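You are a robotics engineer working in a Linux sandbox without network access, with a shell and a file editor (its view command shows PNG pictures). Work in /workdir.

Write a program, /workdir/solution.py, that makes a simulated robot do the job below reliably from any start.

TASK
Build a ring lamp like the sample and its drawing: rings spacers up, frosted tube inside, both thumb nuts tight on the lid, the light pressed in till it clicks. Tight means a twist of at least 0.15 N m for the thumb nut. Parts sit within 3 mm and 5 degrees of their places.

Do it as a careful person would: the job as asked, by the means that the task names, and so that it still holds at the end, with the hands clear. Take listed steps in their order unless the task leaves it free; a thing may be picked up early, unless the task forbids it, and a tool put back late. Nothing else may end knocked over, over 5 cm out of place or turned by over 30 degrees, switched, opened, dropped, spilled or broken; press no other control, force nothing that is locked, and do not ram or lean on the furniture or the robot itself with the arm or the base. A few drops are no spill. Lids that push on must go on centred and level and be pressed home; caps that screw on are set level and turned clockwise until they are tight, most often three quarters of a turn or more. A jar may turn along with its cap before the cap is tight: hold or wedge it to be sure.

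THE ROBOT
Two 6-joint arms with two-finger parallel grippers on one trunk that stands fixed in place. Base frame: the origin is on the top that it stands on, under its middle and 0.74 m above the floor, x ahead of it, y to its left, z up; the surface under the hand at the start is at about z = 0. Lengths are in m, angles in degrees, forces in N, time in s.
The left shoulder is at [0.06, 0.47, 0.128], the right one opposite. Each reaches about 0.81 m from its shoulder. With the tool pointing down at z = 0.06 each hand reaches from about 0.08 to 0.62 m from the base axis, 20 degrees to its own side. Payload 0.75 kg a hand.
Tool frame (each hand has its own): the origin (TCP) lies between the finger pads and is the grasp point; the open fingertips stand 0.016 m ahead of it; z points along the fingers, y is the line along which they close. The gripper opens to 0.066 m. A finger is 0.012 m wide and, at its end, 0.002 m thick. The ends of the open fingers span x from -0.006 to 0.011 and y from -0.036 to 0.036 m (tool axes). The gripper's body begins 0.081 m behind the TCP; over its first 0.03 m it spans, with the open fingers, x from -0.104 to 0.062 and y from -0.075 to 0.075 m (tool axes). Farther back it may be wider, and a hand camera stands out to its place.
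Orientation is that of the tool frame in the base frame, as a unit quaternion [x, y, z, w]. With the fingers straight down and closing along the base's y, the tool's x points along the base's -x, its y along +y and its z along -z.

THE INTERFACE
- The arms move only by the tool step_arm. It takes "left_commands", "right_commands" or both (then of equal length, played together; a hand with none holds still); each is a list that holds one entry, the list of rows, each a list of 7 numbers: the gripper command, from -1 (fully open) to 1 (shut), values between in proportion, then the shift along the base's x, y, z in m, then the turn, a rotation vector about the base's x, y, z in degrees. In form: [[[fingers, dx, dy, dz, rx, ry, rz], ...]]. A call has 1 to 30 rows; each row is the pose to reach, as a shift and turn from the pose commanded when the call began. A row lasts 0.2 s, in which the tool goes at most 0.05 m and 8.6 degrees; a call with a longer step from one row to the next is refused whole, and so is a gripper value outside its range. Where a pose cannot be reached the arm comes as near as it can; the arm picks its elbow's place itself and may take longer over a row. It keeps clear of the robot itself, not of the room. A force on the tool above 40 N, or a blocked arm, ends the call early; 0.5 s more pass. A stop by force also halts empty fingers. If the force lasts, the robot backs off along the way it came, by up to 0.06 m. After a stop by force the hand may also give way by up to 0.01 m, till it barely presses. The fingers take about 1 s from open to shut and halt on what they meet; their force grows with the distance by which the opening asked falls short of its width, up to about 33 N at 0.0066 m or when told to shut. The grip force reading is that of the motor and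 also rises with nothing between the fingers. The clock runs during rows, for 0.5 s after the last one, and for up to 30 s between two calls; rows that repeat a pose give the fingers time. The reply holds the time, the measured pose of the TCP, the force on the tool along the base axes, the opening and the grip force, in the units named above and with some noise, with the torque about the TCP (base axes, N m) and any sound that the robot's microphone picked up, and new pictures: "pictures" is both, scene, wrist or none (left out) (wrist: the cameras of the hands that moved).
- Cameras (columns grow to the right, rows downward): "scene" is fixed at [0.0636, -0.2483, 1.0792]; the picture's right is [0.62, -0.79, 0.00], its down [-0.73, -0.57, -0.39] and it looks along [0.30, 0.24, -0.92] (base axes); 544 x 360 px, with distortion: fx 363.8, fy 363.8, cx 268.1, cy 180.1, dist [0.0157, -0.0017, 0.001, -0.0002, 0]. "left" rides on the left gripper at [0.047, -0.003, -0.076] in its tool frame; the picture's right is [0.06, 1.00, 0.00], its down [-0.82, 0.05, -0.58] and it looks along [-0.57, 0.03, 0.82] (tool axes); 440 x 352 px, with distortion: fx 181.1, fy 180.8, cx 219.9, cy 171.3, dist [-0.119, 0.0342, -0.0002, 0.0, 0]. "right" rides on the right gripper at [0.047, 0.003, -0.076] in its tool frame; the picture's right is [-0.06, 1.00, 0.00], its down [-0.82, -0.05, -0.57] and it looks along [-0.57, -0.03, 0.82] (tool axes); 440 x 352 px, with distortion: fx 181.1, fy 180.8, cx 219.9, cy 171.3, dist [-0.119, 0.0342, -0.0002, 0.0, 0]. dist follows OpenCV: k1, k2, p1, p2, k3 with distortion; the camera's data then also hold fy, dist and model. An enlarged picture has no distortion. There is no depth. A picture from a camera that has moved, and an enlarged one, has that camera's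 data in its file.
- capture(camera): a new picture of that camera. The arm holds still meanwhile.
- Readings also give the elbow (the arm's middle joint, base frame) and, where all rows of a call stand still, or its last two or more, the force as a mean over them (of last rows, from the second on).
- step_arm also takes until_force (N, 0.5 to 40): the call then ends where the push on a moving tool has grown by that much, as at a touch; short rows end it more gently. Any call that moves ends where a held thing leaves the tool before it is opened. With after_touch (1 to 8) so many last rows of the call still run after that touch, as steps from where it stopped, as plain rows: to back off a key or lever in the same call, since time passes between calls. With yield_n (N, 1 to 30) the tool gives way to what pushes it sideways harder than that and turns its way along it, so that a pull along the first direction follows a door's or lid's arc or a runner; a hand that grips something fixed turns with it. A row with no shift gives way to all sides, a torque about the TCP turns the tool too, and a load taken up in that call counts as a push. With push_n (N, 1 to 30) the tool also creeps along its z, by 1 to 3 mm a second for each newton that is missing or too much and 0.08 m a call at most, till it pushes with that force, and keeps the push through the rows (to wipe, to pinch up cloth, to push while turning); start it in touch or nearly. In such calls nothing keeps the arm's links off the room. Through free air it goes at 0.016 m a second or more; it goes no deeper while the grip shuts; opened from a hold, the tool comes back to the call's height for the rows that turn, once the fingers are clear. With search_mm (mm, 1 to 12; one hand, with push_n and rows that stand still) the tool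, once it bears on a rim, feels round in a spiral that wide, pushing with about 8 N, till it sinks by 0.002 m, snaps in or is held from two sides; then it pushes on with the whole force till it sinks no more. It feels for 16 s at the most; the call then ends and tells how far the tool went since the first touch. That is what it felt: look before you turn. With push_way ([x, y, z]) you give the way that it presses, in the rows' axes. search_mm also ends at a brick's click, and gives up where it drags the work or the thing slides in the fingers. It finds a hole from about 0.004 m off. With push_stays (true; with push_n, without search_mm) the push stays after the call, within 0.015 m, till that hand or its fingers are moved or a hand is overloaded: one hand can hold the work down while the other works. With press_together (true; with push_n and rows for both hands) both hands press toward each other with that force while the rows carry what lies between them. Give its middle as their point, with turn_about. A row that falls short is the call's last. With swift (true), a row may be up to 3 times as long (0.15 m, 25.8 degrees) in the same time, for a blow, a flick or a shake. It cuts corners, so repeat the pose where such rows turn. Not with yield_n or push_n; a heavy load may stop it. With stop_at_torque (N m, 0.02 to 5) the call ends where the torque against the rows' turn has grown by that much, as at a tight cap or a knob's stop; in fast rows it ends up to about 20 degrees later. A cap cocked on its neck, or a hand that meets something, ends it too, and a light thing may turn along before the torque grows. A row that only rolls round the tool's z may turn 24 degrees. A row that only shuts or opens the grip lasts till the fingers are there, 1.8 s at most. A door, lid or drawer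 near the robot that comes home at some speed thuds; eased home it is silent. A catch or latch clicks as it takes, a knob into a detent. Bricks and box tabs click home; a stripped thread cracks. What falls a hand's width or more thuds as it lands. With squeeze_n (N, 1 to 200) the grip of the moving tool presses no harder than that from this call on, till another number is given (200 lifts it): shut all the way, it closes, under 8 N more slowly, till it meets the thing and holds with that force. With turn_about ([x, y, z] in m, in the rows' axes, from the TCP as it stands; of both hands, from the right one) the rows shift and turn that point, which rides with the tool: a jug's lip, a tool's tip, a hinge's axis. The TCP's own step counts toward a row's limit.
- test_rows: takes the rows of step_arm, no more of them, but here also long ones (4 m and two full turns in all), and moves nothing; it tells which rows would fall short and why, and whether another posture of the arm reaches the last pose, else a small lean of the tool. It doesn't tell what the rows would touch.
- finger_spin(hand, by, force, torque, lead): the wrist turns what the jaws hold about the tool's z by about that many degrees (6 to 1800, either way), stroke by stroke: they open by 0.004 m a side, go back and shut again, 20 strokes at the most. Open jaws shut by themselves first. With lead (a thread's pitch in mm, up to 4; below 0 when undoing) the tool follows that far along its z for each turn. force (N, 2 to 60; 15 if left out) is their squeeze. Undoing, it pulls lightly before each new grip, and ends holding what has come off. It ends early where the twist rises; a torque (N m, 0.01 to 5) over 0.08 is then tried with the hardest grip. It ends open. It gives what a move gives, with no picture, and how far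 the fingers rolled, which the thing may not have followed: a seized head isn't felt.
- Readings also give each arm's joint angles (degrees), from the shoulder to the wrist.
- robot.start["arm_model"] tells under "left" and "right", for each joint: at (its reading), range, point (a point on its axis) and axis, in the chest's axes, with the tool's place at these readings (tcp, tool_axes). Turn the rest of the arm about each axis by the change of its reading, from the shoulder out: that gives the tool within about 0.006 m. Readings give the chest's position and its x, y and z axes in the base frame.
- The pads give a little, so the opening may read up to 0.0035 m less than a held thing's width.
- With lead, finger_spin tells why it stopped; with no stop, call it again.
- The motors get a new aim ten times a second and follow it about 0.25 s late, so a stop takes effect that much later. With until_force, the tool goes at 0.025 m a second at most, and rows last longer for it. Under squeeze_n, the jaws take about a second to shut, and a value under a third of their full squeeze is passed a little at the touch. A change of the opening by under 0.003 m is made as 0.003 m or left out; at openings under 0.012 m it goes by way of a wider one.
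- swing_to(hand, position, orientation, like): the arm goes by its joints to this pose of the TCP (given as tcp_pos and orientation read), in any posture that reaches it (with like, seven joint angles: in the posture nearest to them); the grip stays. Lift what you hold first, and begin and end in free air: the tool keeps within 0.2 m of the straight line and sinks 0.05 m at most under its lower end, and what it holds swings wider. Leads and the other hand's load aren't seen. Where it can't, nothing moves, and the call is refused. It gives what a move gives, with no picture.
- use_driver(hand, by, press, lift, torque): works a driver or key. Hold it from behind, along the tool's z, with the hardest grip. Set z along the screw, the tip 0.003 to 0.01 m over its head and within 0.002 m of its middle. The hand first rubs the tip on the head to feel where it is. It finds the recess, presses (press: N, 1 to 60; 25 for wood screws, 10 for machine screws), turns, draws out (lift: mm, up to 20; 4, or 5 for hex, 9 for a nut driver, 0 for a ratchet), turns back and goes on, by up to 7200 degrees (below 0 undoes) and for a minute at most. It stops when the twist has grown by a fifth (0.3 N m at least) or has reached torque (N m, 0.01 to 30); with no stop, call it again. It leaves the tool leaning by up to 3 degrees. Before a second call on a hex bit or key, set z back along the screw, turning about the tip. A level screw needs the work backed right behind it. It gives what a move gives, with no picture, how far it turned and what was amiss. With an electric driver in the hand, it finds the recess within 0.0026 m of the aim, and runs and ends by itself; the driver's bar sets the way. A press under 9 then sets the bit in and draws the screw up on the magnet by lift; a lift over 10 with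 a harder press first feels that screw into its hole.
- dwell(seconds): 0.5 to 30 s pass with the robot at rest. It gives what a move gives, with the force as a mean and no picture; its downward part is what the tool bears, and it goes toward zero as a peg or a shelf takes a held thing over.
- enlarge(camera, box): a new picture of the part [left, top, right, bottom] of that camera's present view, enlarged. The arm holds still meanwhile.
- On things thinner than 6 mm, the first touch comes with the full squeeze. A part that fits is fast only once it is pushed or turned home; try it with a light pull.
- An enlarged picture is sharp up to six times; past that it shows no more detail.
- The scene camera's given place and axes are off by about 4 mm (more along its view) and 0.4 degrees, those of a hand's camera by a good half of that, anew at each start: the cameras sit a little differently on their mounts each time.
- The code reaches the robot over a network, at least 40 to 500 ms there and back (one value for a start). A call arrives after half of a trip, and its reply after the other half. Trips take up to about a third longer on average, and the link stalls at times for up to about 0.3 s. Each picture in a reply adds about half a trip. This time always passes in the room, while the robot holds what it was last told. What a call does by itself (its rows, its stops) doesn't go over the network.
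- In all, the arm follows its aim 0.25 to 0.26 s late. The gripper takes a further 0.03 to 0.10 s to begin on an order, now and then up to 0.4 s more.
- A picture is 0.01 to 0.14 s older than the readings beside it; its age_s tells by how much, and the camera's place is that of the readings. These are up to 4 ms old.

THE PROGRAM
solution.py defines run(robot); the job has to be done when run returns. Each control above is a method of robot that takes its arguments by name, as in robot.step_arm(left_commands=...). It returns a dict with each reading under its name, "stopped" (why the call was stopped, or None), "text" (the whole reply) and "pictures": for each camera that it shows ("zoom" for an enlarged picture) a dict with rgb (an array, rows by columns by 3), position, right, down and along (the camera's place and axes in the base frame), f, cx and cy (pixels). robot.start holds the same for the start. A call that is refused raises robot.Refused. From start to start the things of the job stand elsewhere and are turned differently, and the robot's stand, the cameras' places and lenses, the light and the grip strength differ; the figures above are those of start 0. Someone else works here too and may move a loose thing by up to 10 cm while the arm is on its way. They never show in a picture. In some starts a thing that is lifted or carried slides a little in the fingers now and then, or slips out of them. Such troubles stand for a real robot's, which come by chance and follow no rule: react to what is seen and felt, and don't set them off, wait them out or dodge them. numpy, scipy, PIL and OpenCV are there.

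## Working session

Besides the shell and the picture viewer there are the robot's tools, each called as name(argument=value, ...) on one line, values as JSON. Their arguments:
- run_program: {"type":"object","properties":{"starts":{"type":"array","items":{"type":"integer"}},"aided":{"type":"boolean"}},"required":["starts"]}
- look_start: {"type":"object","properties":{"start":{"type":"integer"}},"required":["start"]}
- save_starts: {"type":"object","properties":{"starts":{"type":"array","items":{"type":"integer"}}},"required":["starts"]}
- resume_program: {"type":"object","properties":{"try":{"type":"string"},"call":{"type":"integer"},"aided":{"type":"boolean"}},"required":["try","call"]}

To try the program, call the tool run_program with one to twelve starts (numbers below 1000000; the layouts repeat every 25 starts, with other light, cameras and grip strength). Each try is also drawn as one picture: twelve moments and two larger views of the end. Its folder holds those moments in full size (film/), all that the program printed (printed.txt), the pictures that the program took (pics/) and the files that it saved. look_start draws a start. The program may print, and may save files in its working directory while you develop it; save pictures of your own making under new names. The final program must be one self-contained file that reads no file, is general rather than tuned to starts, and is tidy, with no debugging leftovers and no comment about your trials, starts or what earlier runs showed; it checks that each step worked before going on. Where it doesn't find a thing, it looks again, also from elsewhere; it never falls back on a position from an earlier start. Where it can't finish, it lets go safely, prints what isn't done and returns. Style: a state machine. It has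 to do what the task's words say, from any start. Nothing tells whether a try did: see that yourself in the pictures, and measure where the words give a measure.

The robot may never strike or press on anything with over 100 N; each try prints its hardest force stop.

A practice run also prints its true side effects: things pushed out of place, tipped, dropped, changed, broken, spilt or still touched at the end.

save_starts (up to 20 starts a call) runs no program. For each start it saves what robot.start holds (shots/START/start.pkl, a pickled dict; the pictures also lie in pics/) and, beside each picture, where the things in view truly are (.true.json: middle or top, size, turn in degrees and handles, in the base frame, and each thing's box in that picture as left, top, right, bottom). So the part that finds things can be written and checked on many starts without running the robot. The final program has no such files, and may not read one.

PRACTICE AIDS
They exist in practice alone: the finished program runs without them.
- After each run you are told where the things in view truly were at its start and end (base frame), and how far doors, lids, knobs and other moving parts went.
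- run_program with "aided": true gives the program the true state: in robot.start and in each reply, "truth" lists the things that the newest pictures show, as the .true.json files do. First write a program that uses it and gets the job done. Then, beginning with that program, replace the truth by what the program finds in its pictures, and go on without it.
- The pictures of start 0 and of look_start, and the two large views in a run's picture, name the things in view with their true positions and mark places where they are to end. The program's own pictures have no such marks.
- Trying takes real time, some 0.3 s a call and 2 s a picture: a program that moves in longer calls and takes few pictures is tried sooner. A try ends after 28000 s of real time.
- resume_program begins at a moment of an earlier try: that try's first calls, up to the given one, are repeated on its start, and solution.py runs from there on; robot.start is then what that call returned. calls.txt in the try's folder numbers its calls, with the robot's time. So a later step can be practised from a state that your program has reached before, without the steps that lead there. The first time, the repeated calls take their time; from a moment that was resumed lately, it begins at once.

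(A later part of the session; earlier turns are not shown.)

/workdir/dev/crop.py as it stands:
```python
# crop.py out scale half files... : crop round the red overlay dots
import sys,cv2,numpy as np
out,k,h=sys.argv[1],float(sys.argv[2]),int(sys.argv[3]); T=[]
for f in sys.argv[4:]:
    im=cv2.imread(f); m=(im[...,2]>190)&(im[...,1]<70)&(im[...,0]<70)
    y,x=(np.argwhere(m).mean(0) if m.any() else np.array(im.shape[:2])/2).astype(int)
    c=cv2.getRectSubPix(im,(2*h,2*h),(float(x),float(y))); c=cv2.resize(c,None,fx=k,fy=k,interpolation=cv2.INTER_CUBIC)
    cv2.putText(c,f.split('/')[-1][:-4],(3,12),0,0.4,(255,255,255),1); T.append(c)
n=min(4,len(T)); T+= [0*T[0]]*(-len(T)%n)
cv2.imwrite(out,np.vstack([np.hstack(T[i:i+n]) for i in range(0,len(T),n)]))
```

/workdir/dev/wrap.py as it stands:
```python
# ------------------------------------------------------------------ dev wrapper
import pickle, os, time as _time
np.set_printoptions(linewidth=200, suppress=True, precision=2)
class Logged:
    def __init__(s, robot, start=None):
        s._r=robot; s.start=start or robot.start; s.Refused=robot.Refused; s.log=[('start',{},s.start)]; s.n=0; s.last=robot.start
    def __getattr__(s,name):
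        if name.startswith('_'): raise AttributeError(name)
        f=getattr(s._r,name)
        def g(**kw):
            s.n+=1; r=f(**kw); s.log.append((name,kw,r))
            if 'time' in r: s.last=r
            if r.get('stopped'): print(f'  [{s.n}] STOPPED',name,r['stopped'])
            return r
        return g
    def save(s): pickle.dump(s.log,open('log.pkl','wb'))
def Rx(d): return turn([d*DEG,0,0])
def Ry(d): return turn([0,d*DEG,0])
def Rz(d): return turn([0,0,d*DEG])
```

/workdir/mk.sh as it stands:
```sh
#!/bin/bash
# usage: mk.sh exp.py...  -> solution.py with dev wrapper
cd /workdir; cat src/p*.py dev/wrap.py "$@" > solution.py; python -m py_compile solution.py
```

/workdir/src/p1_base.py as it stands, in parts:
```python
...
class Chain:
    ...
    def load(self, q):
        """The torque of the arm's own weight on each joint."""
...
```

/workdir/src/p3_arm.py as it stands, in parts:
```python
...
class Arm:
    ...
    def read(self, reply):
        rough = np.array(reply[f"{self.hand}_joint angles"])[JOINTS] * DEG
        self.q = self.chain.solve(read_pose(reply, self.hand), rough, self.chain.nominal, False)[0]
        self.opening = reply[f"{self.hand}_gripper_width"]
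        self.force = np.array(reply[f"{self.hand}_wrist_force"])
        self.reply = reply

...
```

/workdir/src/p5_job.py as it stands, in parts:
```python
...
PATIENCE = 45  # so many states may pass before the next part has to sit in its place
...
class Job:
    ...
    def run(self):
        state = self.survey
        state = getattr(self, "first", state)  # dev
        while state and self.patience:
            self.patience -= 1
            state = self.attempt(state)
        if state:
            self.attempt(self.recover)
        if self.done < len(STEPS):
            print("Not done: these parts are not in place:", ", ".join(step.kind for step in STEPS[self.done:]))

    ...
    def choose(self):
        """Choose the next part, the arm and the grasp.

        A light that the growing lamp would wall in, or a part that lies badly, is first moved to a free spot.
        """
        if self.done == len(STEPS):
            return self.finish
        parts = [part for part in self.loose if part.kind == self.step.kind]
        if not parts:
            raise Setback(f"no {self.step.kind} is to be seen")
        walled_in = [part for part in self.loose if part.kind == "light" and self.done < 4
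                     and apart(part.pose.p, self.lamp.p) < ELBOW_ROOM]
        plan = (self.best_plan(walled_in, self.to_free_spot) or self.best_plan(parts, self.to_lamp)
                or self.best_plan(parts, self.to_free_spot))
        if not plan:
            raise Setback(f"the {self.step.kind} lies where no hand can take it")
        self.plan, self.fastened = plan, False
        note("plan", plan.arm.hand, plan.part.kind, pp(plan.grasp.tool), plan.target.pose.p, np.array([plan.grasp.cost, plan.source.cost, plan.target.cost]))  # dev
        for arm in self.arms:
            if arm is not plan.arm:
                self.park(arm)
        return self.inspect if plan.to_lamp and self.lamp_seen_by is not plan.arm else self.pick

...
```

resume_program(try="034_start5", call=483, aided=true)

```text
start 5: the program ran to its end; ended at 3356 s after 439 calls; force stops 0; side effects: none; picture: runs/035_start5/film.png
truly, at the start (base frame, m): lamp base middle [0.345, 0.033, 0.078], turned -87.0 degrees; frosted tube middle [0.323, -0.328, 0.055], turned -110.0 degrees; lamp lid middle [0.229, 0.497, 0.005], turned 14.0 degrees; small lamp ring middle [0.179, -0.105, 0.007], turned -37.0 degrees; medium lamp ring middle [0.25, 0.33, 0.007], turned -127.0 degrees; large lamp ring middle [0.424, -0.157, 0.007], turned -79.0 degrees; widest lamp ring middle [0.43, 0.2, 0.007], turned -20.0 degrees; widest lamp ring middle [0.188, -0.295, 0.007], turned -84.0 degrees; large lamp ring middle [0.458, 0.369, 0.007], turned -43.0 degrees; medium lamp ring middle [0.533, -0.331, 0.007], turned -116.0 degrees; small lamp ring middle [0.276, 0.19, 0.007], turned -173.0 degrees; thumb nut middle [0.197, 0.057, 0.008], turned -117.0 degrees; thumb nut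 middle [0.242, 0.025, 0.008], turned -87.0 degrees; lamp light middle [0.477, -0.044, 0.018], turned -89.0 degrees
truly, at the end (base frame, m): lamp base middle [0.346, 0.036, 0.078], turned -85.0 degrees; frosted tube middle [0.346, 0.036, 0.081], turned -174.0 degrees; lamp lid middle [0.346, 0.036, 0.142], turned 95.0 degrees; small lamp ring middle [0.346, 0.035, 0.131], turned -86.0 degrees; medium lamp ring middle [0.347, 0.036, 0.047], turned -85.0 degrees; large lamp ring middle [0.346, 0.035, 0.103], turned -85.0 degrees; widest lamp ring middle [0.347, 0.035, 0.075], turned -86.0 degrees; widest lamp ring middle [0.347, 0.036, 0.089], turned 95.0 degrees; large lamp ring middle [0.347, 0.035, 0.061], turned -85.0 degrees; medium lamp ring middle [0.347, 0.035, 0.117], turned -86.0 degrees; small lamp ring middle [0.346, 0.035, 0.033], turned -85.0 degrees; thumb nut middle [0.343, 0.072, 0.155], turned -61.0 degrees; thumb nut middle [0.347, -0.003, 0.16], turned 23.0 degrees; lamp light middle [0.477, -0.044, 0.018], turned -89.0 degrees; large engraved plate middle [0.195, -0.78, 0.064], turned -90.0 degrees; large drilled plate middle [0.327, -0.78, 0.057], turned -90.0 degrees
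  [494] STOPPED step_arm stopped in row 5 (left hand): the held thing left the tool; the commanded pose is now the measured one
Setback: the left arm stopped: stopped in row 5 (left hand): the held thing left the tool; the commanded pose is now the measured one
Setback: the nut is not seen on its rod
Setback: the nut is not in its place
Setback: no nut is to be seen
Setback: no nut is to be seen
Setback: no nut is to be seen
Setback: no nut is to be seen
Setback: no nut is to be seen
Setback: no nut is to be seen
Setback: no nut is to be seen
Setback: no nut is to be seen
Setback: no nut is to be seen
Setback: no nut is to be seen
Not done: these parts are not in place: nut, light
cpu 75
```

```bash
cd /workdir; head -50 runs/035_start5/notes.txt | cut -c1-200; ls runs/035_start5 | grep jpg
```

```text
[483] t=1638 step 11 choose
    plan left nut [0.   4.49 3.51] [ 119.27 -119.27   15.7 ] [0.35 0.   0.17] [1.   1.   0.58]
[483] t=1638 step 11 inspect
    lamp [-0.66  1.26 -0.    0.    0.    1.14] 0.73 317 [([0.346, 0.036, 0.078], -85.0, 0)] -85.6
[485] t=1651 step 11 pick
    before [-0.11  0.41 -0.55  0.01  0.04 -0.  ] 0.92 66
    opening 0.0223 0.0236 [-0.59  1.16 -2.43  0.36  0.2  -0.03]
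    stop stopped in row 5 (left hand): the held thing left the tool; the commanded pose is now the measured one
    SETBACK the left arm stopped: stopped in row 5 (left hand): the held thing left the tool; the commanded pose is now the measured one
[494] t=1677 step 11 recover
[502] t=1699 step 11 search
    seen nut 0.97 [229.79 -12.02  16.  ] [ 0. -0.  0.] 0.75 467
    seen light 0.81 [483.29 -41.2   36.  ] [0. 0. 0.] 0.94 259
[530] t=1818 step 11 choose
    plan left nut [0.   3.85 3.3 ] [ 122.05 -122.05   10.68] [0.35 0.   0.17] [0.44 0.1  0.65]
[530] t=1818 step 11 inspect
    lamp [-0.16  0.07 -0.    0.    0.   -0.06] 0.69 297 [([0.346, 0.036, 0.078], -85.0, 0)] -85.7
[532] t=1837 step 11 pick
    before [ 0.71  0.18 -2.03 -0.   -0.06 -0.  ] 0.69 50
    opening 0.0212 0.0236 [-0.1   1.02 -0.09  0.38 -0.01  0.24]
[542] t=1864 step 11 bring
    in hand [-0.69  1.1  -4.37 -0.    0.    0.  ] 0.59 27
    lamp [-0.1  -0.13  0.   -0.    0.    0.  ] 0.55 51
[544] t=1870 step 11 set_on
    stroke 9.0 0 [-1.44 -0.59 14.41 -0.21 -0.34 -0.19] [0. 0. 0. 0. 0. 0.] [ 1.1 -2.4  1.9]
    stroke 9.0 14 [-1.16 -1.28  6.52 -0.03  0.2  -0.18] [ 1.29  0.53 -4.87  0.19  0.31  0.17] [ 4.2 -7.6  3. ]
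    stroke -5.0 0 [ 0.13 -0.82 -6.44 -0.04  0.21 -0.11] [ 1.99  1.3  -3.38  0.21  0.18  0.28] [ 4.9 -9.2  5.8]
[549] t=1881 step 11 screw
    lean 7.999999999999981
    nut [-3.22 -5.76  3.86] 0.44 [([0.346, 0.036, 0.078], -85.0, 0), ([0.343, 0.072, 0.155], -61.0, 0), ([0.347, -0.003, 0.16], 23.0, 148)]
    SETBACK the nut is not seen on its rod
[555] t=1901 step 11 recover
[562] t=1916 step 11 check
    lamp [-0.09  0.2  -0.    0.   -0.   -0.37] 0.61 318 [([0.346, 0.036, 0.078], -85.0, 0)] -86.0
    placed [ 0.13  0.13  1.79  0.    0.   -0.  ] 0.42 57
    SETBACK the nut is not in its place
[564] t=1928 step 11 recover
[570] t=1941 step 11 search
    seen light 0.84 [483.37 -41.32  36.  ] [0. 0. 0.] 0.91 325
[598] t=2060 step 11 choose
    SETBACK no nut is to be seen
[598] t=2060 step 11 recover
[602] t=2071 step 11 search
    seen light 0.82 [483.37 -41.21  36.  ] [-0.  0.  0.] 0.92 539
[630] t=2190 step 11 choose
    SETBACK no nut is to be seen
[630] t=2190 step 11 recover
[634] t=2199 step 11 search
    seen light 0.9 [483.53 -41.59  36.  ] [ 0.  0. -0.] 0.9 244
[662] t=2316 step 11 choose
o0485_lamp11_0.jpg
o0485_lamp11_1.jpg
o0487_look11.jpg
o0532_lamp11_0.jpg
o0532_lamp11_1.jpg
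o0534_look11.jpg
o0543_beside11.jpg
o0543_held11.jpg
o0555_nut11.jpg
o0564_lamp11_0.jpg
o0564_lamp11_1.jpg
o0564_placed11.jpg
```

```bash
cd /workdir; d=runs/035_start5; python dev/crop.py out/a.png 2 75 $d/o0487_look11.jpg $d/o0534_look11.jpg $d/o0543_held11.jpg $d/o0555_nut11.jpg $d/o0564_placed11.jpg  $d/o0564_lamp11_0.jpg $d/o0564_lamp11_1.jpg; python - <<'E'
import pickle
L=pickle.load(open('/workdir/runs/035_start5/log.pkl','rb'))
for i in range(8,13):
    n,kw,r=L[i]; print(483+i,n,len(kw.get('left_commands',[[]])[0]),r['left_tcp_pos'],r['left_gripper_width'],r['left_grip_force'],r.get('stopped'),[k for k in r if k not in L[0][2]])
print(L[11][2]['text'][:1500])
for i in (4,14,16,20):
  for n,kw,r in L[i:i+1]: print(i,[t for t in r.get('truth',[]) if t['name']=='thumb nut'])
E
```

```text
491 step_arm 2 [0.2404, 0.0269, 0.0203] 0.0416 0.1 None ["left joints allow a turn about the tool's z of"]
492 step_arm 6 [0.2396, 0.0286, 0.018] 0.0223 33.2 None ['left_mean force', 'right_mean force', "left joints allow a turn about the tool's z of"]
493 step_arm 7 [0.2384, 0.0329, 0.0243] 0.0222 32.7 None ["left joints allow a turn about the tool's z of"]
494 step_arm 9 [0.2405, 0.0294, 0.0857] 0.0 26.2 stopped in row 5 (left hand): the held thing left the tool; the commanded pose is now the measured one ["left joints allow a turn about the tool's z of", 'stopped in row 5 (left hand)']
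495 step_arm 4 [0.2404, 0.0294, 0.0856] 0.012 0.0 None ['left_mean force', 'right_mean force', "left joints allow a turn about the tool's z of"]
time: 1676.6
left_tcp_pos: [0.2405, 0.0294, 0.0857]
left_orientation: [0.96, -0.247, 0.127, 0.022]
left_wrist_force: [-0.4, 0.4, -0.1]
left_moment: [0.04, -0.02, 0.0]
left_gripper_width: 0.0
left_grip_force: 26.2
left_joint angles: [72.3, 20.5, 0.0, 90.9, -12.9, 59.1, -130.8]
left_elbow: [0.109, 0.3171, 0.388]
right_tcp_pos: [0.2639, -0.4068, 0.2504]
right_orientation: [-0.036, 0.999, -0.023, -0.014]
right_wrist_force: [-1.0, 0.9, -1.3]
right_moment: [-0.02, -0.01, 0.02]
right_gripper_width: 0.0659
right_grip_force: 0.1
right_joint angles: [19.2, -25.8, 0.0, 110.8, -2.0, 97.4, 14.8]
right_elbow: [-0.013, -0.4949, 0.4243]
left joints allow a turn about the tool's z of: [40.0, -300.0]
chest position: [0.0002, 0.0, 0.128]
chest axes: [[1.0, 0.0, 0.0], [0.0, 1.0, 0.0], [0.0, 0.0, 1.0]]
stopped in row 5 (left hand): the held thing left the tool; the commanded pose is now the measured one
4 [{'name': 'thumb nut', 'centre': [0.242, 0.025, 0.008], 'size': [0.024, 0.024, 0.016], 'yaw': -87.0, 'tilt': 0, 'foot_top_z': [0.0, 0.016]}]
14 [{'name': 'thumb nut', 'centre': [0.224, -0.013, 0.008], 'size': [0.024, 0.024, 0.016], 'yaw': 78.0, 'tilt': 180, 'foot_top_z': [0.0, 0.016]}]
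16 [{'name': 'thumb nut', 'centre': [0.224, -0.013, 0.008], 'size': [0.024, 0.024, 0.016], 'yaw': 78.0, 'tilt': 180, 'foot_top_z': [0.0, 0.016]}]
20 [{'name': 'thumb nut', 'centre': [0.224, -0.013, 0.008], 'size': [0.024, 0.024, 0.016], 'yaw': 78.0, 'tilt': 180, 'foot_top_z': [0.0, 0.016]}]
```

View /workdir/out/a.png

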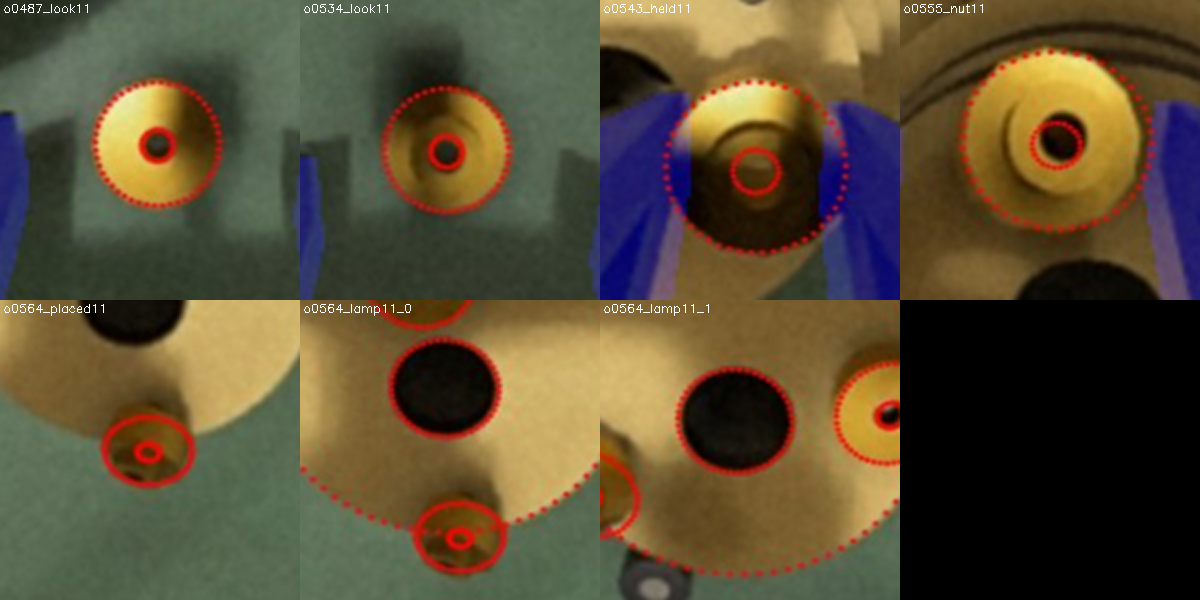

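```bash
cd /workdir; python - <<'E'
def rep(a,b):
    global s
    assert s.count(a)>=1,a
    s=s.replace(a,b)
s=open('src/p5_job.py').read()
rep('while state and self.patience:','while state and self.patience > 0:')
rep('''        if not parts:
''','''        if not parts:
            self.patience -= PATIENCE // 4
''')
open('src/p5_job.py','w').write(s)
E
./mk.sh dev/x2.py
```

```text
(no output)
```

run_program(starts=[0,3,4,6,7,9,10,11], aided=true)

```text
start 0: the program ran to its end; ended at 2808 s after 982 calls; force stops 0; side effects: none; picture: runs/036_start0/film.png
truly, at the start (base frame, m): lamp base middle [0.351, 0.008, 0.078], turned -94.0 degrees; frosted tube middle [0.405, -0.399, 0.055], turned -106.0 degrees; lamp lid middle [0.359, 0.513, 0.005], turned -17.0 degrees; small lamp ring middle [0.284, -0.131, 0.007], turned -70.0 degrees; medium lamp ring middle [0.195, 0.354, 0.007], turned -135.0 degrees; large lamp ring middle [0.494, -0.078, 0.007], turned -90.0 degrees; widest lamp ring middle [0.488, 0.19, 0.007], turned -8.0 degrees; widest lamp ring middle [0.235, -0.3, 0.007], turned -71.0 degrees; large lamp ring middle [0.441, 0.415, 0.007], turned -61.0 degrees; medium lamp ring middle [0.492, -0.267, 0.007], turned -126.0 degrees; small lamp ring middle [0.325, 0.156, 0.007], turned -124.0 degrees; thumb nut middle [0.212, 0.036, 0.008], turned -76.0 degrees; thumb nut middle [0.207, -0.021, 0.008], turned -113.0 degrees; lamp light middle [0.494, 0.055, 0.018], turned -75.0 degrees
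truly, at the end (base frame, m): lamp base middle [0.358, 0.003, 0.078], turned -103.0 degrees; lamp lid middle [0.357, 0.002, 0.142], turned -103.0 degrees; small lamp ring middle [0.357, 0.002, 0.131], turned -102.0 degrees; medium lamp ring middle [0.357, 0.003, 0.047], turned -102.0 degrees; large lamp ring middle [0.357, 0.002, 0.103], turned -103.0 degrees; widest lamp ring middle [0.357, 0.002, 0.089], turned -103.0 degrees; widest lamp ring middle [0.358, 0.003, 0.075], turned -103.0 degrees; large lamp ring middle [0.358, 0.003, 0.061], turned 78.0 degrees; medium lamp ring middle [0.357, 0.002, 0.117], turned -102.0 degrees; small lamp ring middle [0.358, 0.002, 0.033], turned -103.0 degrees; thumb nut middle [0.35, -0.033, 0.155], turned 13.0 degrees; thumb nut middle [0.366, 0.038, 0.155], turned -94.0 degrees; lamp light middle [0.357, 0.002, 0.149], turned -141.0 degrees; large engraved plate middle [0.195, -0.78, 0.064], turned -90.0 degrees; large drilled plate middle [0.327, -0.78, 0.057], turned -90.0 degrees
he commanded pose is now the measured one
  [754] STOPPED step_arm stopped in row 2 (right hand): the torque grew by the amount asked; the commanded pose is now the measured one
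  [762] STOPPED step_arm stopped in row 3 (right hand): the torque grew by the amount asked; the commanded pose is now the measured one
  [777] STOPPED step_arm stopped in row 2 (right hand): the torque grew by the amount asked; the commanded pose is now the measured one
  [785] STOPPED step_arm stopped in row 14 (right hand): the torque grew by the amount asked; the commanded pose is now the measured one
  [800] STOPPED step_arm stopped in row 3 (right hand): the torque grew by the amount asked; the commanded pose is now the measured one
  [808] STOPPED step_arm stopped in row 15 (right hand): the torque grew by the amount asked; the commanded pose is now the measured one
  [823] STOPPED step_arm stopped in row 2 (right hand): the torque grew by the amount asked; the commanded pose is now the measured one
  [831] STOPPED step_arm stopped in row 4 (right hand): the torque grew by the amount asked; the commanded pose is now the measured one
  [846] STOPPED step_arm stopped in row 2 (right hand): the torque grew by the amount asked; the commanded pose is now the measured one
  [854] STOPPED step_arm stopped in row 3 (right hand): the torque grew by the amount asked; the commanded pose is now the measured one
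  [869] STOPPED step_arm stopped in row 2 (right hand): the torque grew by the amount asked; the commanded pose is now the measured one
  [876] STOPPED step_arm stopped in row 3 (right hand): the torque grew by the amount asked; the commanded pose is now the measured one
  [891] STOPPED step_arm stopped in row 2 (right hand): the torque grew by the amount asked; the commanded pose is now the measured one
  [899] STOPPED step_arm stopped in row 3 (right hand): the torque grew by the amount asked; the commanded pose is now the measured one
  [914] STOPPED step_arm stopped in row 2 (right hand): the torque grew by the amount asked; the commanded pose is now the measured one
  [922] STOPPED step_arm stopped in row 4 (right hand): the torque grew by the amount asked; the commanded pose is now the measured one
  [937] STOPPED step_arm stopped in row 4 (right hand): the torque grew by the amount asked; the commanded pose is now the measured one
  [945] STOPPED step_arm stopped in row 3 (right hand): the torque grew by the amount asked; the commanded pose is now the measured one
cpu 145

start 3: the program ran to its end; ended at 844 s after 205 calls; force stops 0; side effects: none; picture: runs/036_start3/film.png
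truly, at the start (base frame, m): lamp base middle [0.358, 0.023, 0.078], turned -96.0 degrees; frosted tube middle [0.329, -0.305, 0.055], turned -79.0 degrees; lamp lid middle [0.318, 0.496, 0.005], turned -10.0 degrees; small lamp ring middle [0.18, -0.104, 0.007], turned -64.0 degrees; medium lamp ring middle [0.275, 0.33, 0.007], turned -130.0 degrees; large lamp ring middle [0.42, -0.163, 0.007], turned -89.0 degrees; widest lamp ring middle [0.483, 0.196, 0.007], turned -24.0 degrees; widest lamp ring middle [0.185, -0.31, 0.007], turned -142.0 degrees; large lamp ring middle [0.462, 0.404, 0.007], turned -64.0 degrees; medium lamp ring middle [0.47, -0.301, 0.007], turned -88.0 degrees; small lamp ring middle [0.258, 0.155, 0.007], turned -174.0 degrees; thumb nut middle [0.197, 0.068, 0.008], turned -111.0 degrees; thumb nut middle [0.198, 0.006, 0.008], turned -113.0 degrees; lamp light middle [0.509, 0.028, 0.018], turned -78.0 degrees
truly, at the end (base frame, m): lamp base middle [0.358, 0.023, 0.078], turned -96.0 degrees; frosted tube middle [0.329, -0.305, 0.055], turned -79.0 degrees; lamp lid middle [0.318, 0.496, 0.005], turned -10.0 degrees; small lamp ring middle [0.357, 0.023, 0.047], turned -96.0 degrees; medium lamp ring middle [0.275, 0.33, 0.007], turned -130.0 degrees; large lamp ring middle [0.42, -0.163, 0.007], turned -89.0 degrees; widest lamp ring middle [0.483, 0.196, 0.007], turned -24.0 degrees; widest lamp ring middle [0.185, -0.31, 0.007], turned -142.0 degrees; large lamp ring middle [0.462, 0.404, 0.007], turned -64.0 degrees; medium lamp ring middle [0.47, -0.301, 0.007], turned -88.0 degrees; small lamp ring middle [0.357, 0.023, 0.033], turned -96.0 degrees; thumb nut middle [0.197, 0.068, 0.008], turned -111.0 degrees; thumb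 nut middle [0.198, 0.006, 0.008], turned -113.0 degrees; lamp light middle [0.509, 0.028, 0.018], turned -78.0 degrees; large engraved plate middle [0.195, -0.78, 0.064], turned -90.0 degrees; large drilled plate middle [0.327, -0.78, 0.057], turned -90.0 degrees
Setback: the small is not in its place
Setback: the small is not in its place
Setback: no small is to be seen
Setback: no small is to be seen
Not done: these parts are not in place: small, medium, large, widest, widest, large, medium, small, tube, lid, nut, nut, light
cpu 87

start 4: the program ran to its end; ended at 2522 s after 841 calls; force stops 0; side effects: none; picture: runs/036_start4/film.png
truly, at the start (base frame, m): lamp base middle [0.359, 0.009, 0.078], turned -99.0 degrees; frosted tube middle [0.431, -0.47, 0.055], turned -87.0 degrees; lamp lid middle [0.296, 0.487, 0.005], turned 5.0 degrees; small lamp ring middle [0.206, -0.11, 0.007], turned -104.0 degrees; medium lamp ring middle [0.275, 0.33, 0.007], turned -130.0 degrees; large lamp ring middle [0.467, -0.159, 0.007], turned -64.0 degrees; widest lamp ring middle [0.442, 0.185, 0.007], turned -13.0 degrees; widest lamp ring middle [0.269, -0.311, 0.007], turned -86.0 degrees; large lamp ring middle [0.453, 0.368, 0.007], turned -53.0 degrees; medium lamp ring middle [0.542, -0.319, 0.007], turned -83.0 degrees; small lamp ring middle [0.155, 0.15, 0.007], turned -174.0 degrees; thumb nut middle [0.179, 0.04, 0.008], turned -90.0 degrees; thumb nut middle [0.241, 0.041, 0.008], turned -102.0 degrees; lamp light middle [0.481, 0.009, 0.018], turned -108.0 degrees
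truly, at the end (base frame, m): lamp base middle [0.365, 0.007, 0.078], turned -103.0 degrees; frosted tube middle [0.365, 0.006, 0.081], turned -127.0 degrees; lamp lid middle [0.366, 0.008, 0.142], turned 77.0 degrees; small lamp ring middle [0.365, 0.007, 0.131], turned -103.0 degrees; medium lamp ring middle [0.365, 0.007, 0.047], turned -102.0 degrees; large lamp ring middle [0.365, 0.007, 0.103], turned -103.0 degrees; widest lamp ring middle [0.366, 0.007, 0.075], turned -103.0 degrees; widest lamp ring middle [0.365, 0.008, 0.089], turned -103.0 degrees; large lamp ring middle [0.366, 0.007, 0.061], turned -103.0 degrees; medium lamp ring middle [0.365, 0.007, 0.117], turned -103.0 degrees; small lamp ring middle [0.366, 0.007, 0.033], turned -103.0 degrees; thumb nut middle [0.374, 0.042, 0.155], turned -28.0 degrees; thumb nut middle [0.357, -0.028, 0.155], turned -16.0 degrees; lamp light middle [0.413, -0.361, 0.018], turned -138.0 degrees; large engraved plate middle [0.195, -0.78, 0.064], turned -90.0 degrees; large drilled plate middle [0.327, -0.78, 0.057], turned -90.0 degrees
  [339] STOPPED step_arm stopped in row 8 (left hand): the torque grew by the amount asked; the commanded pose is now the measured one
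  [347] STOPPED step_arm stopped in row 4 (left hand): the torque grew by the amount asked; the commanded pose is now the measured one
  [448] STOPPED step_arm stopped in row 19 (right hand): the torque grew by the amount asked; the commanded pose is now the measured one
  [464] STOPPED step_arm stopped in row 10 (right hand): the torque grew by the amount asked; the commanded pose is now the measured one
Setback: a place is out of the right arm's reach
Setback: a place is out of the right arm's reach
Setback: a place is out of the right arm's reach
Setback: a place is out of the right arm's reach
Setback: a place is out of the right arm's reach
Setback: a place is out of the right arm's reach
Setback: a place is out of the right arm's reach
Setback: a place is out of the right arm's reach
Not done: these parts are not in place: light
cpu 129

start 6: the program ran to its end; ended at 2669 s after 800 calls; force stops 0; side effects: none; picture: runs/036_start6/film.png
truly, at the start (base frame, m): lamp base middle [0.351, 0.023, 0.078], turned -86.0 degrees; frosted tube middle [0.434, -0.452, 0.055], turned -115.0 degrees; lamp lid middle [0.319, 0.514, 0.005], turned 26.0 degrees; small lamp ring middle [0.284, -0.127, 0.007], turned -48.0 degrees; medium lamp ring middle [0.248, 0.333, 0.007], turned -100.0 degrees; large lamp ring middle [0.446, -0.142, 0.007], turned -78.0 degrees; widest lamp ring middle [0.456, 0.196, 0.007], turned 7.0 degrees; widest lamp ring middle [0.232, -0.299, 0.007], turned -92.0 degrees; large lamp ring middle [0.475, 0.388, 0.007], turned -80.0 degrees; medium lamp ring middle [0.411, -0.306, 0.007], turned -94.0 degrees; small lamp ring middle [0.299, 0.186, 0.007], turned -128.0 degrees; thumb nut middle [0.187, -0.042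, 0.008], turned -80.0 degrees; thumb nut middle [0.198, 0.032, 0.008], turned -100.0 degrees; lamp light middle [0.5, 0.05, 0.018], turned -62.0 degrees
truly, at the end (base frame, m): lamp base middle [0.357, 0.02, 0.078], turned -91.0 degrees; frosted tube middle [0.356, 0.021, 0.081], turned 84.0 degrees; lamp lid middle [0.356, 0.02, 0.142], turned 89.0 degrees; small lamp ring middle [0.356, 0.02, 0.131], turned -92.0 degrees; medium lamp ring middle [0.357, 0.02, 0.047], turned -92.0 degrees; large lamp ring middle [0.357, 0.021, 0.103], turned -92.0 degrees; widest lamp ring middle [0.357, 0.02, 0.075], turned -92.0 degrees; widest lamp ring middle [0.357, 0.021, 0.089], turned -91.0 degrees; large lamp ring middle [0.357, 0.021, 0.061], turned -92.0 degrees; medium lamp ring middle [0.356, 0.021, 0.117], turned -91.0 degrees; small lamp ring middle [0.357, 0.02, 0.033], turned -91.0 degrees; thumb nut middle [0.356, -0.016, 0.155], turned -12.0 degrees; thumb nut middle [0.357, 0.056, 0.155], turned -58.0 degrees; lamp light middle [0.5, 0.05, 0.018], turned -62.0 degrees; large engraved plate middle [0.195, -0.78, 0.064], turned -90.0 degrees; large drilled plate middle [0.327, -0.78, 0.057], turned -90.0 degrees
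Setback: the large does not go in
  [417] STOPPED step_arm stopped in row 7 (left hand): the torque grew by the amount asked; the commanded pose is now the measured one
  [424] STOPPED step_arm stopped in row 15 (left hand): the torque grew by the amount asked; the commanded pose is now the measured one
  [523] STOPPED step_arm stopped in row 16 (right hand): the torque grew by the amount asked; the commanded pose is now the measured one
  [539] STOPPED step_arm stopped in row 7 (right hand): the torque grew by the amount asked; the commanded pose is now the measured one
  [554] STOPPED step_arm stopped in row 2 (right hand): the torque grew by the amount asked; the commanded pose is now the measured one
  [561] STOPPED step_arm stopped in row 9 (right hand): the torque grew by the amount asked; the commanded pose is now the measured one
Setback: no light is to be seen
Setback: the light lies where no hand can take it
Setback: the light lies where no hand can take it
Setback: the light lies where no hand can take it
Setback: the light lies where no hand can take it
Setback: no light is to be seen
Setback: the light lies where no hand can take it
Setback: the light lies where no hand can take it
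Not done: these parts are not in place: light
cpu 139

start 7: the program ran to its end; ended at 3204 s after 948 calls; force stops 0; side effects: none; picture: runs/036_start7/film.png
truly, at the start (base frame, m): lamp base middle [0.36, 0.002, 0.078], turned -98.0 degrees; frosted tube middle [0.361, -0.486, 0.055], turned -116.0 degrees; lamp lid middle [0.406, 0.506, 0.005], turned 4.0 degrees; small lamp ring middle [0.227, -0.118, 0.007], turned -91.0 degrees; medium lamp ring middle [0.275, 0.33, 0.007], turned -130.0 degrees; large lamp ring middle [0.438, -0.176, 0.007], turned -94.0 degrees; widest lamp ring middle [0.442, 0.174, 0.007], turned 10.0 degrees; widest lamp ring middle [0.239, -0.327, 0.007], turned -126.0 degrees; large lamp ring middle [0.451, 0.389, 0.007], turned -30.0 degrees; medium lamp ring middle [0.535, -0.319, 0.007], turned -102.0 degrees; small lamp ring middle [0.287, 0.183, 0.007], turned -155.0 degrees; thumb nut middle [0.252, 0.088, 0.008], turned -113.0 degrees; thumb nut middle [0.215, 0.029, 0.008], turned -113.0 degrees; lamp light middle [0.49, -0.023, 0.018], turned -99.0 degrees
truly, at the end (base frame, m): lamp base middle [0.363, -0.007, 0.078], turned -108.0 degrees; frosted tube middle [0.364, -0.005, 0.081], turned 178.0 degrees; lamp lid middle [0.363, -0.006, 0.142], turned -108.0 degrees; small lamp ring middle [0.364, -0.006, 0.131], turned -108.0 degrees; medium lamp ring middle [0.363, -0.007, 0.117], turned -108.0 degrees; large lamp ring middle [0.364, -0.006, 0.103], turned -108.0 degrees; widest lamp ring middle [0.363, -0.007, 0.089], turned -108.0 degrees; widest lamp ring middle [0.363, -0.006, 0.075], turned -109.0 degrees; large lamp ring middle [0.363, -0.007, 0.061], turned -107.0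 degrees; medium lamp ring middle [0.364, -0.007, 0.047], turned -108.0 degrees; small lamp ring middle [0.363, -0.007, 0.033], turned -109.0 degrees; thumb nut middle [0.352, -0.041, 0.155], turned -162.0 degrees; thumb nut middle [0.374, 0.027, 0.155], turned -70.0 degrees; lamp light middle [0.418, -0.384, 0.018], turned 65.0 degrees; large engraved plate middle [0.195, -0.78, 0.064], turned -90.0 degrees; large drilled plate middle [0.328, -0.78, 0.057], turned -90.0 degrees
Setback: the small is not where it was
Setback: no tube is to be seen
  [433] STOPPED step_arm stopped in row 8 (left hand): the torque grew by the amount asked; the commanded pose is now the measured one
  [441] STOPPED step_arm stopped in row 3 (left hand): the torque grew by the amount asked; the commanded pose is now the measured one
  [564] STOPPED step_arm stopped in row 12 (right hand): the torque grew by the amount asked; the commanded pose is now the measured one
  [572] STOPPED step_arm stopped in row 3 (right hand): the torque grew by the amount asked; the commanded pose is now the measured one
Setback: a place is out of the right arm's reach
Setback: a place is out of the right arm's reach
Setback: a place is out of the right arm's reach
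Setback: a place is out of the right arm's reach
Setback: a place is out of the right arm's reach
Setback: a place is out of the right arm's reach
Setback: a place is out of the right arm's reach
Setback: a place is out of the right arm's reach
Not done: these parts are not in place: light
cpu 156

start 9: the program ran to its end; ended at 858 s after 234 calls; force stops 0; side effects: none; picture: runs/036_start9/film.png
truly, at the start (base frame, m): lamp base middle [0.351, 0.009, 0.078], turned -82.0 degrees; frosted tube middle [0.345, -0.435, 0.055], turned -96.0 degrees; lamp lid middle [0.394, 0.473, 0.005], turned -2.0 degrees; small lamp ring middle [0.26, -0.132, 0.007], turned -63.0 degrees; medium lamp ring middle [0.256, 0.33, 0.007], turned -127.0 degrees; large lamp ring middle [0.485, -0.155, 0.007], turned -61.0 degrees; widest lamp ring middle [0.494, 0.191, 0.007], turned -10.0 degrees; widest lamp ring middle [0.213, -0.322, 0.007], turned -114.0 degrees; large lamp ring middle [0.432, 0.368, 0.007], turned -9.0 degrees; medium lamp ring middle [0.464, -0.335, 0.007], turned -83.0 degrees; small lamp ring middle [0.246, 0.18, 0.007], turned -155.0 degrees; thumb nut middle [0.191, 0.058, 0.008], turned -77.0 degrees; thumb nut middle [0.249, 0.021, 0.008], turned -114.0 degrees; lamp light middle [0.477, 0.047, 0.018], turned -81.0 degrees
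truly, at the end (base frame, m): lamp base middle [0.351, 0.009, 0.078], turned -82.0 degrees; frosted tube middle [0.345, -0.435, 0.055], turned -96.0 degrees; lamp lid middle [0.394, 0.473, 0.005], turned -2.0 degrees; small lamp ring middle [0.351, 0.01, 0.047], turned -82.0 degrees; medium lamp ring middle [0.256, 0.33, 0.007], turned -127.0 degrees; large lamp ring middle [0.485, -0.155, 0.007], turned -61.0 degrees; widest lamp ring middle [0.494, 0.191, 0.007], turned -10.0 degrees; widest lamp ring middle [0.213, -0.322, 0.007], turned -114.0 degrees; large lamp ring middle [0.432, 0.368, 0.007], turned -9.0 degrees; medium lamp ring middle [0.464, -0.335, 0.007], turned -83.0 degrees; small lamp ring middle [0.351, 0.01, 0.033], turned -83.0 degrees; thumb nut middle [0.191, 0.058, 0.008], turned -77.0 degrees; thumb nut middle [0.249, 0.021, 0.008], turned -114.0 degrees; lamp light middle [0.36, -0.24, 0.018], turned 159.0 degrees; large engraved plate middle [0.195, -0.78, 0.064], turned -90.0 degrees; large drilled plate middle [0.328, -0.78, 0.057], turned -90.0 degrees
Setback: the light is not where it was
Setback: the small is not in its place
Setback: the small is not in its place
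Setback: no small is to be seen
Setback: no small is to be seen
Not done: these parts are not in place: small, medium, large, widest, widest, large, medium, small, tube, lid, nut, nut, light
cpu 93

start 10: the program ran to its end; ended at 691 s after 194 calls; force stops 0; side effects: none; picture: runs/036_start10/film.png
truly, at the start (base frame, m): lamp base middle [0.362, 0.035, 0.078], turned -89.0 degrees; frosted tube middle [0.37, -0.456, 0.055], turned -89.0 degrees; lamp lid middle [0.334, 0.455, 0.005], turned 4.0 degrees; small lamp ring middle [0.226, -0.073, 0.007], turned -82.0 degrees; medium lamp ring middle [0.173, 0.325, 0.007], turned -112.0 degrees; large lamp ring middle [0.456, -0.179, 0.007], turned -96.0 degrees; widest lamp ring middle [0.433, 0.204, 0.007], turned -14.0 degrees; widest lamp ring middle [0.227, -0.316, 0.007], turned -106.0 degrees; large lamp ring middle [0.472, 0.403, 0.007], turned -56.0 degrees; medium lamp ring middle [0.52, -0.326, 0.007], turned -77.0 degrees; small lamp ring middle [0.264, 0.187, 0.007], turned -165.0 degrees; thumb nut middle [0.2, 0.035, 0.008], turned -58.0 degrees; thumb nut middle [0.259, 0.055, 0.008], turned -89.0 degrees; lamp light middle [0.453, -0.061, 0.018], turned -80.0 degrees
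truly, at the end (base frame, m): lamp base middle [0.362, 0.035, 0.078], turned -89.0 degrees; frosted tube middle [0.37, -0.456, 0.055], turned -89.0 degrees; lamp lid middle [0.334, 0.455, 0.005], turned 4.0 degrees; small lamp ring middle [0.363, 0.036, 0.047], turned -89.0 degrees; medium lamp ring middle [0.173, 0.325, 0.007], turned -112.0 degrees; large lamp ring middle [0.456, -0.179, 0.007], turned -96.0 degrees; widest lamp ring middle [0.433, 0.204, 0.007], turned -14.0 degrees; widest lamp ring middle [0.227, -0.316, 0.007], turned -106.0 degrees; large lamp ring middle [0.472, 0.403, 0.007], turned -56.0 degrees; medium lamp ring middle [0.52, -0.326, 0.007], turned -77.0 degrees; small lamp ring middle [0.363, 0.036, 0.033], turned -89.0 degrees; thumb nut middle [0.2, 0.035, 0.008], turned -58.0 degrees; thumb nut middle [0.259, 0.055, 0.008], turned -89.0 degrees; lamp light middle [0.382, -0.34, 0.018], turned -110.0 degrees; large engraved plate middle [0.195, -0.78, 0.064], turned -90.0 degrees; large drilled plate middle [0.327, -0.78, 0.057], turned -90.0 degrees
Setback: the small is not in its place
Setback: the small is not in its place
Setback: no small is to be seen
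Setback: no small is to be seen
Not done: these parts are not in place: small, medium, large, widest, widest, large, medium, small, tube, lid, nut, nut, light
cpu 78

start 11: the program ran to its end; ended at 1308 s after 342 calls; force stops 0; side effects: none; picture: runs/036_start11/film.png
truly, at the start (base frame, m): lamp base middle [0.364, 0.021, 0.078], turned -84.0 degrees; frosted tube middle [0.269, -0.473, 0.055], turned -90.0 degrees; lamp lid middle [0.221, 0.475, 0.005], turned 0.0 degrees; small lamp ring middle [0.207, -0.055, 0.007], turned -93.0 degrees; medium lamp ring middle [0.275, 0.33, 0.007], turned -130.0 degrees; large lamp ring middle [0.474, -0.141, 0.007], turned -76.0 degrees; widest lamp ring middle [0.475, 0.189, 0.007], turned -8.0 degrees; widest lamp ring middle [0.297, -0.31, 0.007], turned -101.0 degrees; large lamp ring middle [0.456, 0.393, 0.007], turned -67.0 degrees; medium lamp ring middle [0.484, -0.32, 0.007], turned -103.0 degrees; small lamp ring middle [0.288, 0.179, 0.007], turned -156.0 degrees; thumb nut middle [0.196, 0.029, 0.008], turned -55.0 degrees; thumb nut middle [0.248, 0.035, 0.008], turned -63.0 degrees; lamp light middle [0.486, 0.031, 0.018], turned -126.0 degrees
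truly, at the end (base frame, m): lamp base middle [0.364, 0.021, 0.078], turned -84.0 degrees; frosted tube middle [0.269, -0.473, 0.055], turned -90.0 degrees; lamp lid middle [0.221, 0.475, 0.005], turned 0.0 degrees; small lamp ring middle [0.364, 0.021, 0.131], turned -84.0 degrees; medium lamp ring middle [0.365, 0.021, 0.047], turned -84.0 degrees; large lamp ring middle [0.364, 0.021, 0.103], turned -83.0 degrees; widest lamp ring middle [0.365, 0.021, 0.075], turned -84.0 degrees; widest lamp ring middle [0.364, 0.02, 0.089], turned -84.0 degrees; large lamp ring middle [0.365, 0.021, 0.061], turned -84.0 degrees; medium lamp ring middle [0.364, 0.021, 0.117], turned -83.0 degrees; small lamp ring middle [0.364, 0.021, 0.033], turned -84.0 degrees; thumb nut middle [0.196, 0.029, 0.008], turned -55.0 degrees; thumb nut middle [0.248, 0.035, 0.008], turned -63.0 degrees; lamp light middle [0.163, 0.239, 0.018], turned 9.0 degrees; large engraved plate middle [0.195, -0.78, 0.064], turned -90.0 degrees; large drilled plate middle [0.327, -0.78, 0.057], turned -90.0 degrees
Setback: the medium is not where it was
Setback: no tube is to be seen
Setback: no tube is to be seen
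Setback: no tube is to be seen
Setback: no tube is to be seen
Not done: these parts are not in place: tube, lid, nut, nut, light
cpu 93
```

```bash
cd /workdir; for s in 3 9 10; do echo == $s; grep -E "calibration|placed|lamp \[|seen light|seen tube|SETBACK|plan " runs/036_start$s/notes.txt | cut -c1-170 | head -12; done
```

```text
== 3
    calibration 0.9917840375586855 [ 0.19  0.23 -0.36  0.24  0.51 -0.87] [ 1.13 -0.19  0.34 -4.61  0.76  1.65]
    seen tube 0.85 [ 325.33 -308.51  110.  ] [-0. -0.  0.] 0.82 1233
    seen tube 0.75 [647.3   84.62 110.  ] [ 0. -0. -0.] 0.18 31
    seen tube 0.7 [649.15 125.89 110.  ] [-0.  0. -0.] 0.24 40
    plan left small [36.35  0.    8.  ] [127.28 127.28   0.  ] [0.36 0.02 0.17] [0.   0.01 0.04]
    lamp [ 0.34 -0.31 -0.   -0.    0.   -0.06] 0.74 416 [([0.358, 0.023, 0.078], -96.0, 0)] -96.2
    lamp [-0.44  0.24 -0.   -0.    0.   -0.31] 0.71 242 [([0.358, 0.023, 0.078], -96.0, 0)] -96.5
    placed [-0.05 -0.7   0.11 -2.74 -1.3  -0.01] 0.52 125
    SETBACK the small is not in its place
    seen tube 0.85 [ 325.4  -308.54  110.  ] [-0.  0.  0.] 0.8 1234
    seen tube 0.7 [610.93  98.97 110.  ] [0. 0. 0.] 0.15 25
    seen tube 0.69 [654.59 120.51 110.  ] [0. 0. 0.] 0.21 36
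== 9
    calibration 0.9877501020824826 [-0.61 -0.22 -0.05  1.53  0.56 -1.  ] [-0.18  0.16  0.32  1.16 -0.7  -2.82]
    seen light 0.84 [476.59  47.83  36.  ] [ 0.  0. -0.] 0.92 420
    seen tube 0.72 [649.98  89.59 110.  ] [ 0.  0. -0.] 0.17 29
    seen tube 0.71 [ 345.09 -434.24  110.  ] [-0.  0.  0.] 0.87 618
    plan left light [ 0.    3.85 -0.2 ] [ 122.05 -122.05   10.68] [0.36 0.24 0.04] [0.44 0.54 0.  ]
    SETBACK the light is not where it was
    seen tube 0.83 [ 345.17 -434.3   110.  ] [-0. -0.  0.] 0.84 668
    seen light 0.72 [530.86 -19.97  36.  ] [ 0.  0. -0.] 0.77 142
    plan right light [ 0.    6.17 -0.14] [ 110.4  -110.4    29.58] [ 0.36 -0.24  0.04] [4.   1.05 0.01]
    plan left small [36.35  0.    8.  ] [127.28 127.28   0.  ] [0.35 0.01 0.17] [0.   0.   0.07]
    lamp [ 0.06 -0.26 -0.   -0.   -0.   -0.21] 0.7 397 [([0.351, 0.009, 0.078], -82.0, 0)] -82.2
    lamp [ 0.34 -0.16 -0.   -0.   -0.    0.18] 0.64 227 [([0.351, 0.009, 0.078], -82.0, 0)] -82.0
== 10
    calibration 0.9927552140504939 [-0.98 -0.21  0.07  2.64  1.32  3.26] [-1.06 -0.    0.63  3.99 -0.46 -3.65]
    seen tube 0.91 [ 369.41 -454.16  110.  ] [-0. -0.  0.] 0.83 459
    seen light 0.86 [451.36 -59.51  36.  ] [-0.  0. -0.] 0.9 714
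    seen tube 0.68 [647.82  88.69 110.  ] [ 0.  0. -0.] 0.17 29
    plan right light [ 0.    1.79 -0.54] [-124.72  124.72    5.45] [ 0.38 -0.34  0.04] [0.11 0.28 0.  ]
    plan left small [36.35  0.    8.  ] [127.28 127.28   0.  ] [0.36 0.04 0.17] [0.   0.01 0.02]
    lamp [-0.07 -0.57 -0.   -0.    0.    0.01] 0.73 408 [([0.362, 0.035, 0.078], -89.0, 0)] -88.8
    lamp [ 0.26  0.46  0.    0.   -0.   -0.98] 0.67 229 [([0.362, 0.035, 0.078], -89.0, 0)] -89.8
    placed [-0.29  0.12  2.06 -1.85  0.05 -0.  ] 0.5 121
    SETBACK the small is not in its place
    seen light 0.9 [ 381.07 -339.09   36.  ] [0. 0. 0.] 0.91 848
    seen tube 0.89 [ 369.32 -454.46  110.  ] [-0. -0. -0.] 0.87 504
```

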